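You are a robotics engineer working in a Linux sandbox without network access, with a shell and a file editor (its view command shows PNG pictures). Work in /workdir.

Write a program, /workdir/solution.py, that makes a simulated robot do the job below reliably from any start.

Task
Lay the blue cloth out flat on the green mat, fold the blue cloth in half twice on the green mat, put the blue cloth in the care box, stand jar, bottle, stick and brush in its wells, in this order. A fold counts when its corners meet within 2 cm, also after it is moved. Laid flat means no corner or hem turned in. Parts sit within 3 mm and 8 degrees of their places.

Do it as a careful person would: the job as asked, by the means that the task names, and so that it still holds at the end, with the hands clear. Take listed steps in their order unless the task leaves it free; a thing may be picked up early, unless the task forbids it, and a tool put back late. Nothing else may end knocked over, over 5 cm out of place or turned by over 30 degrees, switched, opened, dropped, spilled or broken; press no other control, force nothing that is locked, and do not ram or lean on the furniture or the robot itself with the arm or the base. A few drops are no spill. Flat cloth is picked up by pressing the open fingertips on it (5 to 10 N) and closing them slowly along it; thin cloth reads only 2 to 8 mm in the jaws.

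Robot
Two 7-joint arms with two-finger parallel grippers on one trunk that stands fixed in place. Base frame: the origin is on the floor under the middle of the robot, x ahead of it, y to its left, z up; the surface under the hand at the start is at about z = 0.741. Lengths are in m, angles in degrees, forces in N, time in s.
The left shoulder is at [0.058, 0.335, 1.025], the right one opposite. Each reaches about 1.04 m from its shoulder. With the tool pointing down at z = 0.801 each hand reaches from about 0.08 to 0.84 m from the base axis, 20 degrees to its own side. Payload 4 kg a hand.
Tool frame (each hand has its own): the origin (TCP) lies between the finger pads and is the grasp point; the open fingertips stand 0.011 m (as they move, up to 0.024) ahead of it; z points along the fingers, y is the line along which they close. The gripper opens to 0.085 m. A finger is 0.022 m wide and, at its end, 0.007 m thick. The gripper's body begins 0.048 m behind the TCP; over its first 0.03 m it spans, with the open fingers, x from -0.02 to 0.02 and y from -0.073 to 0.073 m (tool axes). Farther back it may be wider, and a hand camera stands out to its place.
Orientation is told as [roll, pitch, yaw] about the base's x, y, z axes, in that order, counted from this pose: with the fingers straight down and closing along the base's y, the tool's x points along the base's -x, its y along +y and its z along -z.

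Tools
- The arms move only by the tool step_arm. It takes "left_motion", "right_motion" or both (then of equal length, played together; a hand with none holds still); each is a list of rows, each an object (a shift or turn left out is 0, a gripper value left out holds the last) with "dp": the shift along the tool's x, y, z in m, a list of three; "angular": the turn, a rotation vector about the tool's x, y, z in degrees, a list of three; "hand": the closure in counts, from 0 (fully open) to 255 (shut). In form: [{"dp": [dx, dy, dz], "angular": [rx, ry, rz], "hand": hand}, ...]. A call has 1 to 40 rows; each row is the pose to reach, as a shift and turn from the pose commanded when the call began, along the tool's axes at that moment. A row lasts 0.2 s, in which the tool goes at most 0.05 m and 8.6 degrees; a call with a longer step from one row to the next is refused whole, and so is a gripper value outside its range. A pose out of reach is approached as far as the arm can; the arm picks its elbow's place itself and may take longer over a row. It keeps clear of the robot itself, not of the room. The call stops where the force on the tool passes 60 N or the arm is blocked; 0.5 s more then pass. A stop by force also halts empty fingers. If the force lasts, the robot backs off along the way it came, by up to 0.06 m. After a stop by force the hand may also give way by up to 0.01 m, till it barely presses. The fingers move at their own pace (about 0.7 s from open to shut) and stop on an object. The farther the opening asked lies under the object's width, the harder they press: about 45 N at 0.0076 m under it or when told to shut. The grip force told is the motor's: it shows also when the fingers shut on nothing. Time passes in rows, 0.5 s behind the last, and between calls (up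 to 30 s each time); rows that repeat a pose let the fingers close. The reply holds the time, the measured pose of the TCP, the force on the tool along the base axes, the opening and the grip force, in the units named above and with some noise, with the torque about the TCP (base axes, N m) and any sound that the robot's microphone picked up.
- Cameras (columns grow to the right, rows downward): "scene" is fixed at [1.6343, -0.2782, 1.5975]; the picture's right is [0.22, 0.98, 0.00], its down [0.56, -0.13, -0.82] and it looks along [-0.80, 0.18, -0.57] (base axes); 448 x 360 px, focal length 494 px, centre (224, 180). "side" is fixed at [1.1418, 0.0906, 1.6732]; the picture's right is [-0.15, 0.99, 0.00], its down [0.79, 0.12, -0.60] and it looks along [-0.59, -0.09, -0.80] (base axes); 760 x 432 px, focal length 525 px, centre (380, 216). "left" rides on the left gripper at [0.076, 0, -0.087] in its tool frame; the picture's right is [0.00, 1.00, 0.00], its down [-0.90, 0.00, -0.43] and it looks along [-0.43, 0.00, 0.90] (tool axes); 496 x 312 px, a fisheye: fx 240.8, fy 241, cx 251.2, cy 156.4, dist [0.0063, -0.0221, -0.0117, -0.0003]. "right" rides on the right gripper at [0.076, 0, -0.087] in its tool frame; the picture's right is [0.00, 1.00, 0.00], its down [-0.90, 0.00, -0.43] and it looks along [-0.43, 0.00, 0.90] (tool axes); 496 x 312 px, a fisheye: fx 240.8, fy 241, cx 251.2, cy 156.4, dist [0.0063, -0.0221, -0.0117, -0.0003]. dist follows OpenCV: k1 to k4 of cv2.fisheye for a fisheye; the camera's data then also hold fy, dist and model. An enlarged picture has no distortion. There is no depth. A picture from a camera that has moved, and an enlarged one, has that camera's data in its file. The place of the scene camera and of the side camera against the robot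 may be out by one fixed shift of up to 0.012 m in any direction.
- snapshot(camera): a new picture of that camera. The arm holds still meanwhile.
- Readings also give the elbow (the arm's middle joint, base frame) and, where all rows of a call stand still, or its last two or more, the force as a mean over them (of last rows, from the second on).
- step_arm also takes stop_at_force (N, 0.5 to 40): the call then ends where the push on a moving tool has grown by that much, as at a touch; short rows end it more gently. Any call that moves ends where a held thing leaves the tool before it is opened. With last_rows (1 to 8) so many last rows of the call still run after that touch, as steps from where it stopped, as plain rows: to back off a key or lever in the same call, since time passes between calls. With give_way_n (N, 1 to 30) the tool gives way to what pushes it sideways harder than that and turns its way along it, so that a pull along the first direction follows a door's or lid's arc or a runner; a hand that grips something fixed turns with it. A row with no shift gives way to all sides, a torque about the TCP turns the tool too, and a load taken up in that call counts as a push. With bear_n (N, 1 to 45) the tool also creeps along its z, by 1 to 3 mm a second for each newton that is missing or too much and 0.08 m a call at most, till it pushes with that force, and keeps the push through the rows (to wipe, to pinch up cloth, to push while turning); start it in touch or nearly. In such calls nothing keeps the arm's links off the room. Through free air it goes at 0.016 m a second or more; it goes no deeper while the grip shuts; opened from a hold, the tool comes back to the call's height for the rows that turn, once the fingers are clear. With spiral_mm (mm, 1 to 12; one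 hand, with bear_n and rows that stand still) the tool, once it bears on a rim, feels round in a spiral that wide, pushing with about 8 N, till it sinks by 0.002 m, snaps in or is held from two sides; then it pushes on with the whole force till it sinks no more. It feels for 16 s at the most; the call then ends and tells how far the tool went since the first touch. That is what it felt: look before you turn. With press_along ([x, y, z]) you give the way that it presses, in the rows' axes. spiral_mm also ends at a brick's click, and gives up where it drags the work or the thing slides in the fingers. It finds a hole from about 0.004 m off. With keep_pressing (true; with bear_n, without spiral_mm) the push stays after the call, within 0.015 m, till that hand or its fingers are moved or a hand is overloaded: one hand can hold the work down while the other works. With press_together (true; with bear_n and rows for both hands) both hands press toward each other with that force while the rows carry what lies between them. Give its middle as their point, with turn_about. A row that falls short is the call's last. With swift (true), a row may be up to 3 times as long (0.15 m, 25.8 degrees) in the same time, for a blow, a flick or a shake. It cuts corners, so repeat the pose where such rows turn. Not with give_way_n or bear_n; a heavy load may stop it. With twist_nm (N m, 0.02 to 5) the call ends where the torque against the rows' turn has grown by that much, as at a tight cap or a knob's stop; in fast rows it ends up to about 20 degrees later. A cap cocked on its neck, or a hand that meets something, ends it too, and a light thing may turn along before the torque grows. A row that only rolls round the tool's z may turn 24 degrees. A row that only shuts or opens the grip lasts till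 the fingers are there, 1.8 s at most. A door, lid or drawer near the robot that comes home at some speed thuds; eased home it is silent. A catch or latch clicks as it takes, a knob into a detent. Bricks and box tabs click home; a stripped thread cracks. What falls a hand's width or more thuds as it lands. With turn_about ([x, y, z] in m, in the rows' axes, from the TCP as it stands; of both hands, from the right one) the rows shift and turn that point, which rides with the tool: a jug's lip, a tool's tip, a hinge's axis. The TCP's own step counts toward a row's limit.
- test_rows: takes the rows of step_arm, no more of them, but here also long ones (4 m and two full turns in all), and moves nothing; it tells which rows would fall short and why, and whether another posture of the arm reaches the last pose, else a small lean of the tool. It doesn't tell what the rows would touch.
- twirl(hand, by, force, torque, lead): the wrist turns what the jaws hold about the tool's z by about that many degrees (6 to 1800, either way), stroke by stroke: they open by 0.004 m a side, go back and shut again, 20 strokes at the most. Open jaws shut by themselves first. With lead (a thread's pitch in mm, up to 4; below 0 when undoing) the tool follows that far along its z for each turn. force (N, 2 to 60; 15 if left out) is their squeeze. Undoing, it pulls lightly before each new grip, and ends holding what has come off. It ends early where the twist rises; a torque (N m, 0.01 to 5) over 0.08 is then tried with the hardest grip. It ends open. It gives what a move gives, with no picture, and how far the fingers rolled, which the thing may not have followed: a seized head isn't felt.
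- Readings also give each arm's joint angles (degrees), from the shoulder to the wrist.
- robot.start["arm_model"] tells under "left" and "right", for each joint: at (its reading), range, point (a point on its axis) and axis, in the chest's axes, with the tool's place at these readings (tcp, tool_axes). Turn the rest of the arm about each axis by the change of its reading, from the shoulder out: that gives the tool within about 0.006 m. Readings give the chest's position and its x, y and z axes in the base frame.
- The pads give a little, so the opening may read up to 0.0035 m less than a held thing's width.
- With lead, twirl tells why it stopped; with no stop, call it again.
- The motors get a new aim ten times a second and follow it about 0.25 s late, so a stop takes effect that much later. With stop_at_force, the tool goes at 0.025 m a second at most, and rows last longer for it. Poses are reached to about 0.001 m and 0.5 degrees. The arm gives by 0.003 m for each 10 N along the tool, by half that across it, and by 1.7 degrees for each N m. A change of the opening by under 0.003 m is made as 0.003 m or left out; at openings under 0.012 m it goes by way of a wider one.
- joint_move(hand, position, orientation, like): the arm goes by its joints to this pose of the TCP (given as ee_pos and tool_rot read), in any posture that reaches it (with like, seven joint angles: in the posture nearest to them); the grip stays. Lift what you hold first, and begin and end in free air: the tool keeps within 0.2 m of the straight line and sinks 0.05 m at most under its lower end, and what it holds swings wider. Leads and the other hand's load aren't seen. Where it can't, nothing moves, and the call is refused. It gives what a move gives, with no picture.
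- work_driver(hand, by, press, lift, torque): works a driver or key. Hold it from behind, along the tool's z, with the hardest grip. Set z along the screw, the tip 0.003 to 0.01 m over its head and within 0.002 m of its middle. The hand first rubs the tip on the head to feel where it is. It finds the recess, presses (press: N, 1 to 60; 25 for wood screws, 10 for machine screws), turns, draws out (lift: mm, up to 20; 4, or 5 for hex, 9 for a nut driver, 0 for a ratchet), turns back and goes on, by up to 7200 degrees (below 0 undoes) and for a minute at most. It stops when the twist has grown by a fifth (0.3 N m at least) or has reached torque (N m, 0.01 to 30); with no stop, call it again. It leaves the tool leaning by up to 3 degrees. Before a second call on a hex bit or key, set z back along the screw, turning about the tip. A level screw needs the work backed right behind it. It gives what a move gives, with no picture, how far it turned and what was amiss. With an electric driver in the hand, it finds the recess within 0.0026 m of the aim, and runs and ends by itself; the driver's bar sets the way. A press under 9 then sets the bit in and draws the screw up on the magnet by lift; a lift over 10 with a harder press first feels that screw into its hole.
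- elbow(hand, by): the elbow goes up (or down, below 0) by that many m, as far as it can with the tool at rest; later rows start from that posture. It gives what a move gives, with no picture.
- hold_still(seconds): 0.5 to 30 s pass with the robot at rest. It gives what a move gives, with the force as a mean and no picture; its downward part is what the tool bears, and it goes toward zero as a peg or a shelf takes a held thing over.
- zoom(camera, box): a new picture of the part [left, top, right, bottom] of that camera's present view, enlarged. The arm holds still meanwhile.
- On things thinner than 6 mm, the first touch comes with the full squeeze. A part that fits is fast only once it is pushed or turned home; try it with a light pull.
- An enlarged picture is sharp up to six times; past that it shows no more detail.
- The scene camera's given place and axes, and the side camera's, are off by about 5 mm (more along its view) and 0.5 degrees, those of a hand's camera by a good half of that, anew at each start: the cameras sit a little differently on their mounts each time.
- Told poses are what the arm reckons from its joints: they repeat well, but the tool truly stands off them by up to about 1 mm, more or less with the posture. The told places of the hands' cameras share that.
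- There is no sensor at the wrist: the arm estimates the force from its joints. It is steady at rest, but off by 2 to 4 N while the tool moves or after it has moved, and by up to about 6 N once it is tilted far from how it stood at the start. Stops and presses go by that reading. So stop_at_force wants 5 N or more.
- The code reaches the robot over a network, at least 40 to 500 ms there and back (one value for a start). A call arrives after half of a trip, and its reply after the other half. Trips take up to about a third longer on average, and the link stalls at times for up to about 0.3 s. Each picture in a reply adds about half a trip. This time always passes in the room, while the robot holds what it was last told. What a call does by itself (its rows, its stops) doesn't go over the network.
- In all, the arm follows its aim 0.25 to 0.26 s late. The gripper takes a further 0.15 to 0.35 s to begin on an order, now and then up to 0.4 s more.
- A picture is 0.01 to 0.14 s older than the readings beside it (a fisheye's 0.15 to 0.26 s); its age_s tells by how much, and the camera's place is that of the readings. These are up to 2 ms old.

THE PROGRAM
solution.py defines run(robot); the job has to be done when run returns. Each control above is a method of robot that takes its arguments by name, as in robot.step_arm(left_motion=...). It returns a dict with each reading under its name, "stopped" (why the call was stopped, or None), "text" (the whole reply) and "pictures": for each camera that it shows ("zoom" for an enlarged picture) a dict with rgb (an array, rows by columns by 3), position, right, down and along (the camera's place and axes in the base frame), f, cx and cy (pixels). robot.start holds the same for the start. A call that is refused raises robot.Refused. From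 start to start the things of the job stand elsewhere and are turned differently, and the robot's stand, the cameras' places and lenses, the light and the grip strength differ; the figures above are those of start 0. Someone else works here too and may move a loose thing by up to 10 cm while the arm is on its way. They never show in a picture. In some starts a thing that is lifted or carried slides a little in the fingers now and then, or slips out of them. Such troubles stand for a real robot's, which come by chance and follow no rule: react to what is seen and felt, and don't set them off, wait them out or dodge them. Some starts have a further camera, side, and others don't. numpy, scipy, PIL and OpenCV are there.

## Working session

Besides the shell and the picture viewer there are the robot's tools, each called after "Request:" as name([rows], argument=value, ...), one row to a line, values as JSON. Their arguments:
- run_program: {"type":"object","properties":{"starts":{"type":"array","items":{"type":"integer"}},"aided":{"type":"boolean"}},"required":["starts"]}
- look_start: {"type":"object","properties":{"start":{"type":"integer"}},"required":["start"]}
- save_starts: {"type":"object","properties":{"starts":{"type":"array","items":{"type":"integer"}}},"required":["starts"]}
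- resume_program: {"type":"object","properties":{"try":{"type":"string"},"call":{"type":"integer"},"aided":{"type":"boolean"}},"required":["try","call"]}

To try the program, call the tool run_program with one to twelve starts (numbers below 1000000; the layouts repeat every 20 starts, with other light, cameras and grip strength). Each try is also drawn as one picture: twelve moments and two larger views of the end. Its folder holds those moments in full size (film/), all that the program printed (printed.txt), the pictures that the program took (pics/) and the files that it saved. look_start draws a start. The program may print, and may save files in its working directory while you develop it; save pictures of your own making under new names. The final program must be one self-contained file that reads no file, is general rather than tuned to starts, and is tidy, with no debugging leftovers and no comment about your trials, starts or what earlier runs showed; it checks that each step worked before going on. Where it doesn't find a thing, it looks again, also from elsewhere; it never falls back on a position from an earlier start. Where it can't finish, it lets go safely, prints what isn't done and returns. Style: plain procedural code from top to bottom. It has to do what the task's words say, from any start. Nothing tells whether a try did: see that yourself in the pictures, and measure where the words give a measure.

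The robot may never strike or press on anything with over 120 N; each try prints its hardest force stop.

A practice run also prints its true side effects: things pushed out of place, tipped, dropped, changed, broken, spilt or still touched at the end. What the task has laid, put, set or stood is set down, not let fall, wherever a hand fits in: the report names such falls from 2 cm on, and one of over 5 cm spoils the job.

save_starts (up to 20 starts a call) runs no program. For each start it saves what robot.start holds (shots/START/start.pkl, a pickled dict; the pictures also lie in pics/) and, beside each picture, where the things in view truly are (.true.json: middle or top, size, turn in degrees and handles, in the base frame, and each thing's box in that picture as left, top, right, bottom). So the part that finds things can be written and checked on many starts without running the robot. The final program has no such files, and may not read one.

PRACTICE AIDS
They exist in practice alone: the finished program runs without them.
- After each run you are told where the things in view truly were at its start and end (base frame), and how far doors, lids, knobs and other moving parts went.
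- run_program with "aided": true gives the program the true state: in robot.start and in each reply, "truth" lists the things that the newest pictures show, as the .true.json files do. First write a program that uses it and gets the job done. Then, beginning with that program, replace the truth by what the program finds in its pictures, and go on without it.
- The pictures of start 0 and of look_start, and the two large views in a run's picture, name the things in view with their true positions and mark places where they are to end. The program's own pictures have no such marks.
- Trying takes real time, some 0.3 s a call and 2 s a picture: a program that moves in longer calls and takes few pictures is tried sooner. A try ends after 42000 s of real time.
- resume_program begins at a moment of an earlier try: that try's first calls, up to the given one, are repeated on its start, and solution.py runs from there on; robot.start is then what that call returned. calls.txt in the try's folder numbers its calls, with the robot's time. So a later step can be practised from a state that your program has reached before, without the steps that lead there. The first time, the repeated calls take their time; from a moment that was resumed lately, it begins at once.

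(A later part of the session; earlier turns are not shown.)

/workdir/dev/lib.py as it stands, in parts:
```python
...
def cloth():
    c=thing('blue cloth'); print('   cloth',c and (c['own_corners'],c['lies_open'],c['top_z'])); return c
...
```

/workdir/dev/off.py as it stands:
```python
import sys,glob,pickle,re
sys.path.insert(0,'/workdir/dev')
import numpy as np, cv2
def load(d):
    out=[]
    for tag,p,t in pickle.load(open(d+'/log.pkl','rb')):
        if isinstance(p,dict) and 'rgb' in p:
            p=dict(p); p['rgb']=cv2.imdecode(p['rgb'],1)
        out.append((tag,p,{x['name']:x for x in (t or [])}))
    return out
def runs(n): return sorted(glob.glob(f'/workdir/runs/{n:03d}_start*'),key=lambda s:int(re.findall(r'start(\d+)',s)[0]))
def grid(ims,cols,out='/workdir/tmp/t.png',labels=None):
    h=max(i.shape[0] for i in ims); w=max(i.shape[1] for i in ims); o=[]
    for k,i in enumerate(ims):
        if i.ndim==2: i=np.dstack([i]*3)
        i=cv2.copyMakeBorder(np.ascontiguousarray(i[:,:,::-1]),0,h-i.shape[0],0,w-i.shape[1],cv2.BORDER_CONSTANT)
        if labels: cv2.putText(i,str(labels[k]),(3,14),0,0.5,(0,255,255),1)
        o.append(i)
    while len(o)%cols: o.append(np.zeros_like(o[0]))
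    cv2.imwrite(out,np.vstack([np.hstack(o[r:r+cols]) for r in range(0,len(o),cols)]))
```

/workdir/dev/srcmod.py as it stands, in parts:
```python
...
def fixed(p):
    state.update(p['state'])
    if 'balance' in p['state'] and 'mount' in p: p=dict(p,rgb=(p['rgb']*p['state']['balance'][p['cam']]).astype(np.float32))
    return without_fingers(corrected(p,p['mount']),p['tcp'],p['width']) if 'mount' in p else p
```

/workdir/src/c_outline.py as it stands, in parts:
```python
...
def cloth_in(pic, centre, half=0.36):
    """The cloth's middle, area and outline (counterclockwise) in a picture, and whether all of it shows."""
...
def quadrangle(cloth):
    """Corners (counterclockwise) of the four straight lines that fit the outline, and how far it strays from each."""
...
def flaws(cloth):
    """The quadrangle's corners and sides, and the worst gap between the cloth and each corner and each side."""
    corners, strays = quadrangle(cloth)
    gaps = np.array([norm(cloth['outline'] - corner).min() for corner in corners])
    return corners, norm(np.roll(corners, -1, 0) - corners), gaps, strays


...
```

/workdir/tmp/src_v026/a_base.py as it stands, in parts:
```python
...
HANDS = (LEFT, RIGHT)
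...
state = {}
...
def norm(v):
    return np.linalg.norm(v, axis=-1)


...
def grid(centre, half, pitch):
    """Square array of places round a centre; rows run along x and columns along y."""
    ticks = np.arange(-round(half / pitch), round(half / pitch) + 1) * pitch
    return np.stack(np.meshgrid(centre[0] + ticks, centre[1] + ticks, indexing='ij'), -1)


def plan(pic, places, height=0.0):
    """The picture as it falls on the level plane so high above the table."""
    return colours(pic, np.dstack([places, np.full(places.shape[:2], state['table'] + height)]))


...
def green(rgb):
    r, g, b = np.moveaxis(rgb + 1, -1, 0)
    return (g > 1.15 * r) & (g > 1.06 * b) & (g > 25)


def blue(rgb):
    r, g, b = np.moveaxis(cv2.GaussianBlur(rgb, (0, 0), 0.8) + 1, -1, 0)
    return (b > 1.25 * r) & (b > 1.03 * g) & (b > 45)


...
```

View /workdir/tmp/t.png

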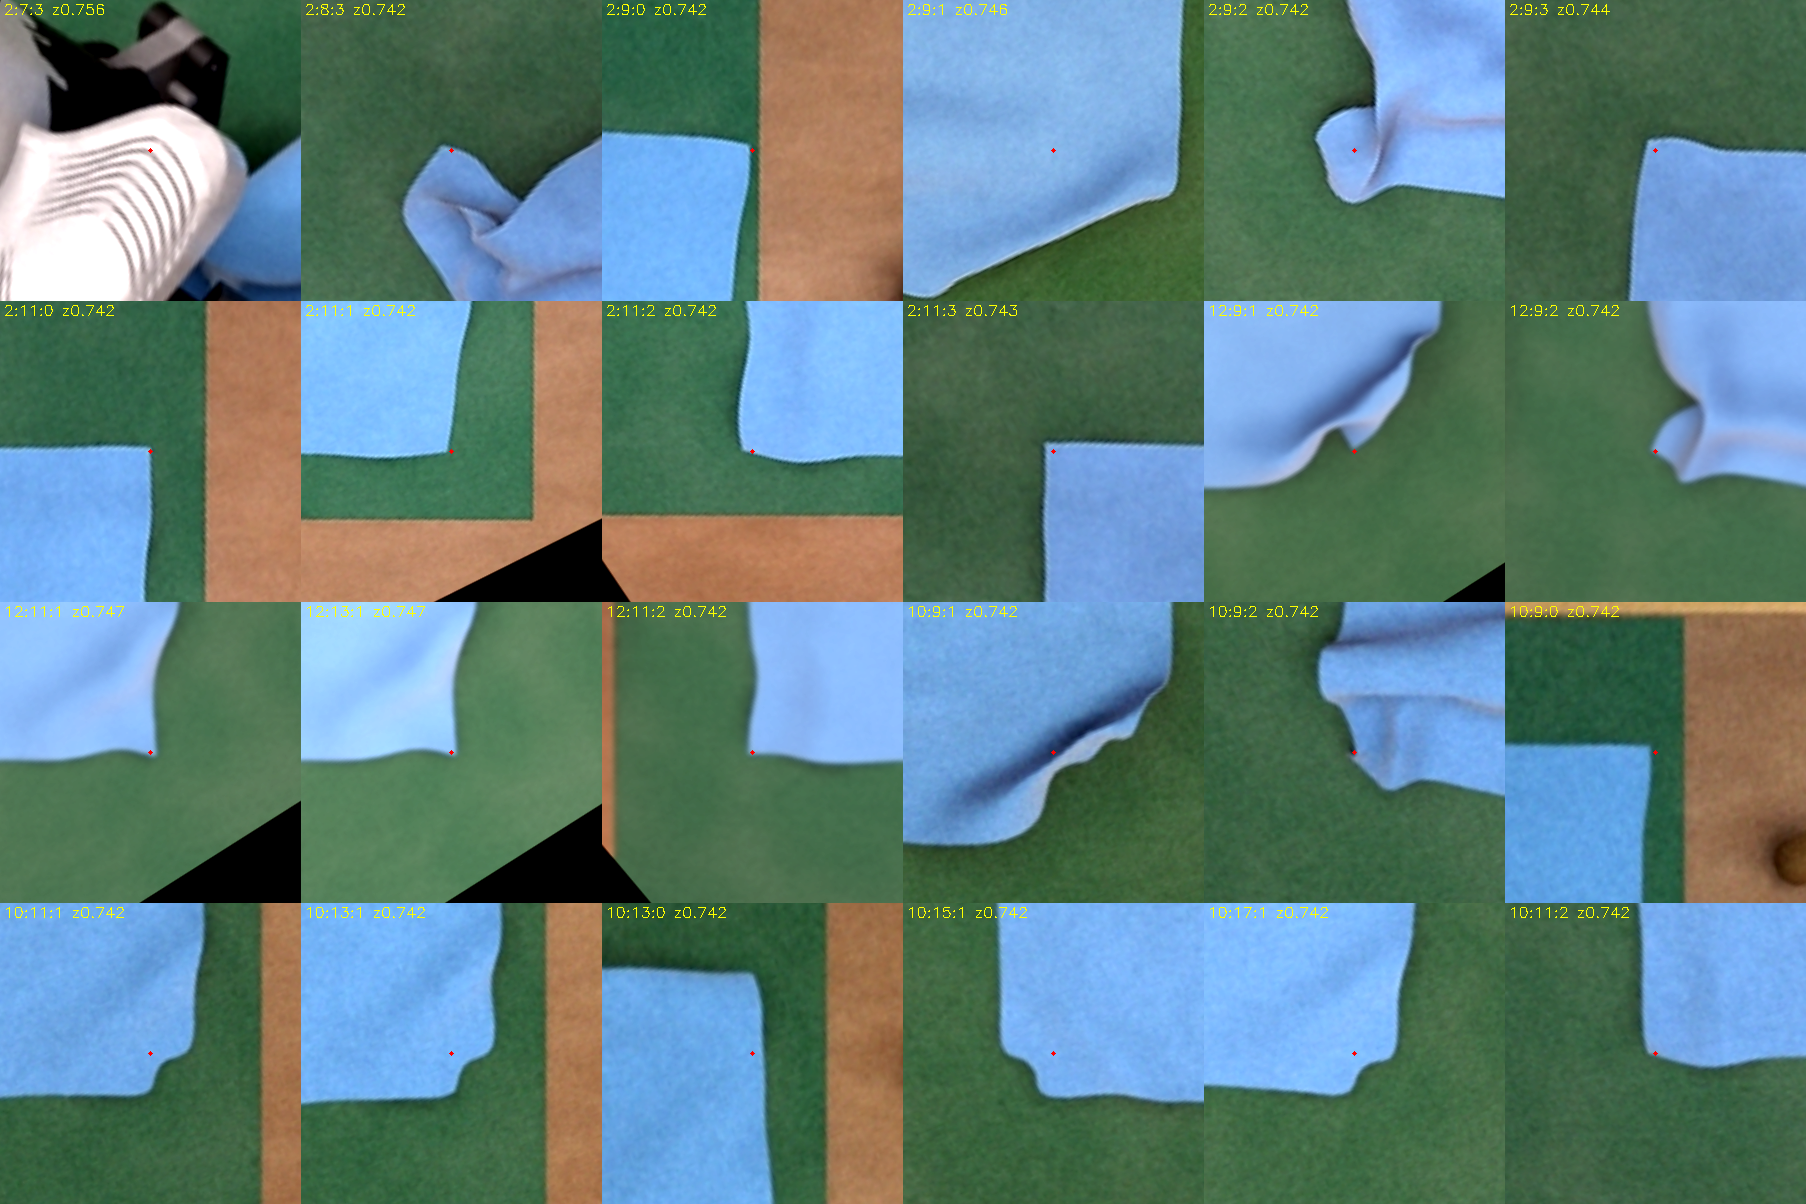

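```bash
cd /workdir; cp -r src tmp/src_v027
cat dev/srcmod.py; cat > tmp/v5.py <<'E'
import sys,re; sys.path.insert(0,'/workdir/dev')
from srcmod import *
def slack(cloth):
    marks = np.linspace(0, 4, 24, endpoint=False)
    rim, square = (np.stack([np.interp(marks, range(4), column, period=4) for column in corners.T], 1)
                   for corners in (quadrangle(cloth)[0], np.array([[0, 0], [1, 0], [1, 1], [0, 1]])))
    points = cloth['outline'][np.argmin(norm(rim[:, None] - cloth['outline']), 1)]
    spans, ideal = norm(points[:, None] - points), norm(square[:, None] - square)
    across = ideal > 0.99
    side = np.clip(np.percentile(spans[across] / ideal[across], 85), 0.31, 0.325)
    return points, np.where(across, side * ideal - spans, 0), side
rows=[]
for n in (23,27):
  for d in off.runs(n):
    s=d.split('start')[-1]
    for i,(tag,p,T) in enumerate(off.load(d)):
        if not(isinstance(p,dict) and 'rgb' in p and p['cam'] in HANDS): continue
        if tag=='under':
            state['table']=p['state']['table']; q=fixed(p); tip=p['tcp']+0.024*p['axes'][:,2]
            v=plan(q,grid(tip[:2]-[0.012,0],0.008,0.001)); print('under',s,blue(v).mean().round(2),green(v).mean().round(2),v.mean((0,1)).round())
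        if 'spread_cloth/look' in tag and T['blue cloth']['lies_open']>0.84:
            state['table']=p['state']['table']; c=cloth_in(fixed(p),np.array(T['blue cloth']['centre'][:2]))
            P,S,side=slack(c); C=np.array(T['blue cloth']['own_corners']); D=np.linalg.norm(C[:,None]-C[None],axis=2)[np.triu_indices(4,1)]
            true=(0.317*np.array([1,2**.5,1,1,2**.5,1])-D).max()
            a,b=np.unravel_index(np.argmax(S),S.shape)
            rows.append((round(S.max()*1000),n,s,i,round(true*1000),T['blue cloth']['lies_open'],round(side*1000),int(a),int(b),round(flaws(c)[2].max()*1000),round(c['area']/0.317**2,2),round(S.clip(0).sum()/(S!=0).sum()*1000,1)))
for r in sorted(rows): print(*r)
E
python3 tmp/v5.py
```

```text
# exec all src files into the caller's namespace
import glob,sys
sys.path.insert(0,'/workdir/dev')
def peek(*a): pass
for _f in sorted(glob.glob('/workdir/src/*.py')): exec(compile(open(_f).read(),_f,'exec'))
import off,pickle
def start(k): return pickle.load(open(f'/workdir/shots/{k%20}/start.pkl','rb'))
def shot_truth(k):
    import json
    return {t['name']:t for t in json.load(open(f'/workdir/shots/{k%20}/pics/000_scene.true.json'))['things']}
def fixed(p):
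    state.update(p['state'])
    if 'balance' in p['state'] and 'mount' in p: p=dict(p,rgb=(p['rgb']*p['state']['balance'][p['cam']]).astype(np.float32))
    return without_fingers(corrected(p,p['mount']),p['tcp'],p['width']) if 'mount' in p else p
under 2 0.0 0.64 [13. 20. 16.]
under 3 0.0 0.7 [26. 37. 30.]
under 6 0.76 0.0 [44. 65. 87.]
under 8 0.65 0.0 [48. 68. 89.]
under 12 0.0 0.57 [11. 17. 13.]
10 23 18 10 5 1.0 316 0 6 3 1.0 2.3
10 27 11 16 9 1.0 315 9 18 6 0.99 3.1
11 23 4 10 14 0.98 313 0 6 5 0.97 3.1
11 23 7 10 9 0.99 318 0 12 4 1.0 3.6
15 23 0 13 11 0.99 318 0 15 7 1.0 4.3
15 27 12 13 13 0.99 318 6 20 8 1.0 3.8
16 27 12 11 14 1.0 318 0 6 9 1.0 3.7
16 27 2 11 14 0.99 317 0 18 9 1.0 3.4
17 23 9 12 26 1.0 317 0 6 12 0.99 4.2
18 23 17 11 18 0.96 315 9 18 5 0.98 5.1
18 27 11 10 26 0.96 311 12 18 6 0.96 4.9
18 27 6 17 16 0.98 318 6 18 9 1.0 4.6
19 23 1 12 17 0.95 315 0 6 7 0.97 7.2
20 23 10 11 18 0.98 316 0 14 8 0.98 5.6
20 23 15 13 14 0.98 318 0 6 8 1.0 5.0
20 23 17 12 18 0.96 315 0 9 5 0.98 5.3
20 23 17 13 18 0.96 316 0 9 5 0.98 5.5
21 23 12 16 32 0.94 311 6 18 7 0.93 9.0
21 27 5 19 17 0.98 315 0 15 8 0.98 5.0
21 27 8 13 29 0.97 314 6 12 9 0.97 5.1
22 27 8 15 23 0.94 313 9 18 9 0.95 7.7
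23 27 10 15 32 0.98 316 0 16 16 0.99 5.4
25 23 2 14 33 0.92 310 6 15 12 0.93 8.0
27 23 12 13 37 0.92 311 6 18 5 0.93 9.9
28 27 3 13 43 0.94 312 6 18 13 0.94 9.3
29 27 6 15 24 0.94 314 0 12 10 0.95 8.3
30 23 12 12 37 0.92 312 6 18 6 0.93 10.7
31 23 12 14 36 0.88 310 6 12 8 0.9 13.1
31 27 10 11 39 0.97 316 6 14 16 0.97 8.3
32 27 3 15 28 0.95 316 0 12 12 0.96 9.3
34 23 2 16 52 0.94 316 0 18 16 0.94 11.9
36 23 3 11 46 0.96 316 12 18 30 0.97 8.0
36 27 11 12 39 0.93 313 12 18 7 0.93 12.4
37 23 3 15 67 0.92 315 12 18 8 0.93 13.3
38 27 12 9 46 0.94 313 0 18 36 0.94 10.9
39 27 11 14 53 0.89 310 12 18 9 0.9 13.5
40 23 15 11 61 0.93 310 0 12 31 0.93 9.4
41 27 17 17 49 0.87 310 6 15 11 0.87 18.9
41 27 8 11 53 0.9 310 12 18 11 0.9 14.0
42 23 1 14 73 0.91 315 6 12 6 0.92 16.1
44 23 0 11 33 0.93 316 6 12 9 0.93 14.5
48 23 3 13 70 0.91 316 1 18 8 0.92 17.2
48 27 17 14 93 0.91 312 6 22 55 0.93 12.4
49 23 3 9 66 0.93 310 0 12 48 0.94 9.1
52 27 2 9 93 0.89 313 0 8 46 0.9 19.3
53 27 14 15 53 0.9 314 6 12 14 0.92 17.1
54 23 10 9 46 0.86 311 0 7 26 0.88 19.5
54 27 10 17 55 0.89 314 12 18 17 0.9 20.5
57 27 10 9 82 0.89 310 0 12 56 0.89 17.5
57 27 3 11 79 0.89 310 12 18 11 0.9 14.5
59 27 10 13 86 0.93 317 6 12 18 0.94 14.3
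61 23 2 12 103 0.88 314 6 12 6 0.88 20.1
63 27 8 9 99 0.88 310 0 12 52 0.88 19.4
64 27 0 12 89 0.89 317 6 12 10 0.9 21.1
66 27 6 11 67 0.86 310 0 18 27 0.87 21.3
67 27 17 16 48 0.9 311 12 18 13 0.91 14.8
67 27 5 17 59 0.89 317 12 18 12 0.9 22.1
80 27 3 9 96 0.89 310 0 6 41 0.89 14.9
86 27 0 10 114 0.87 310 0 18 35 0.87 21.8
98 27 6 13 61 0.86 319 6 12 14 0.87 30.4
```

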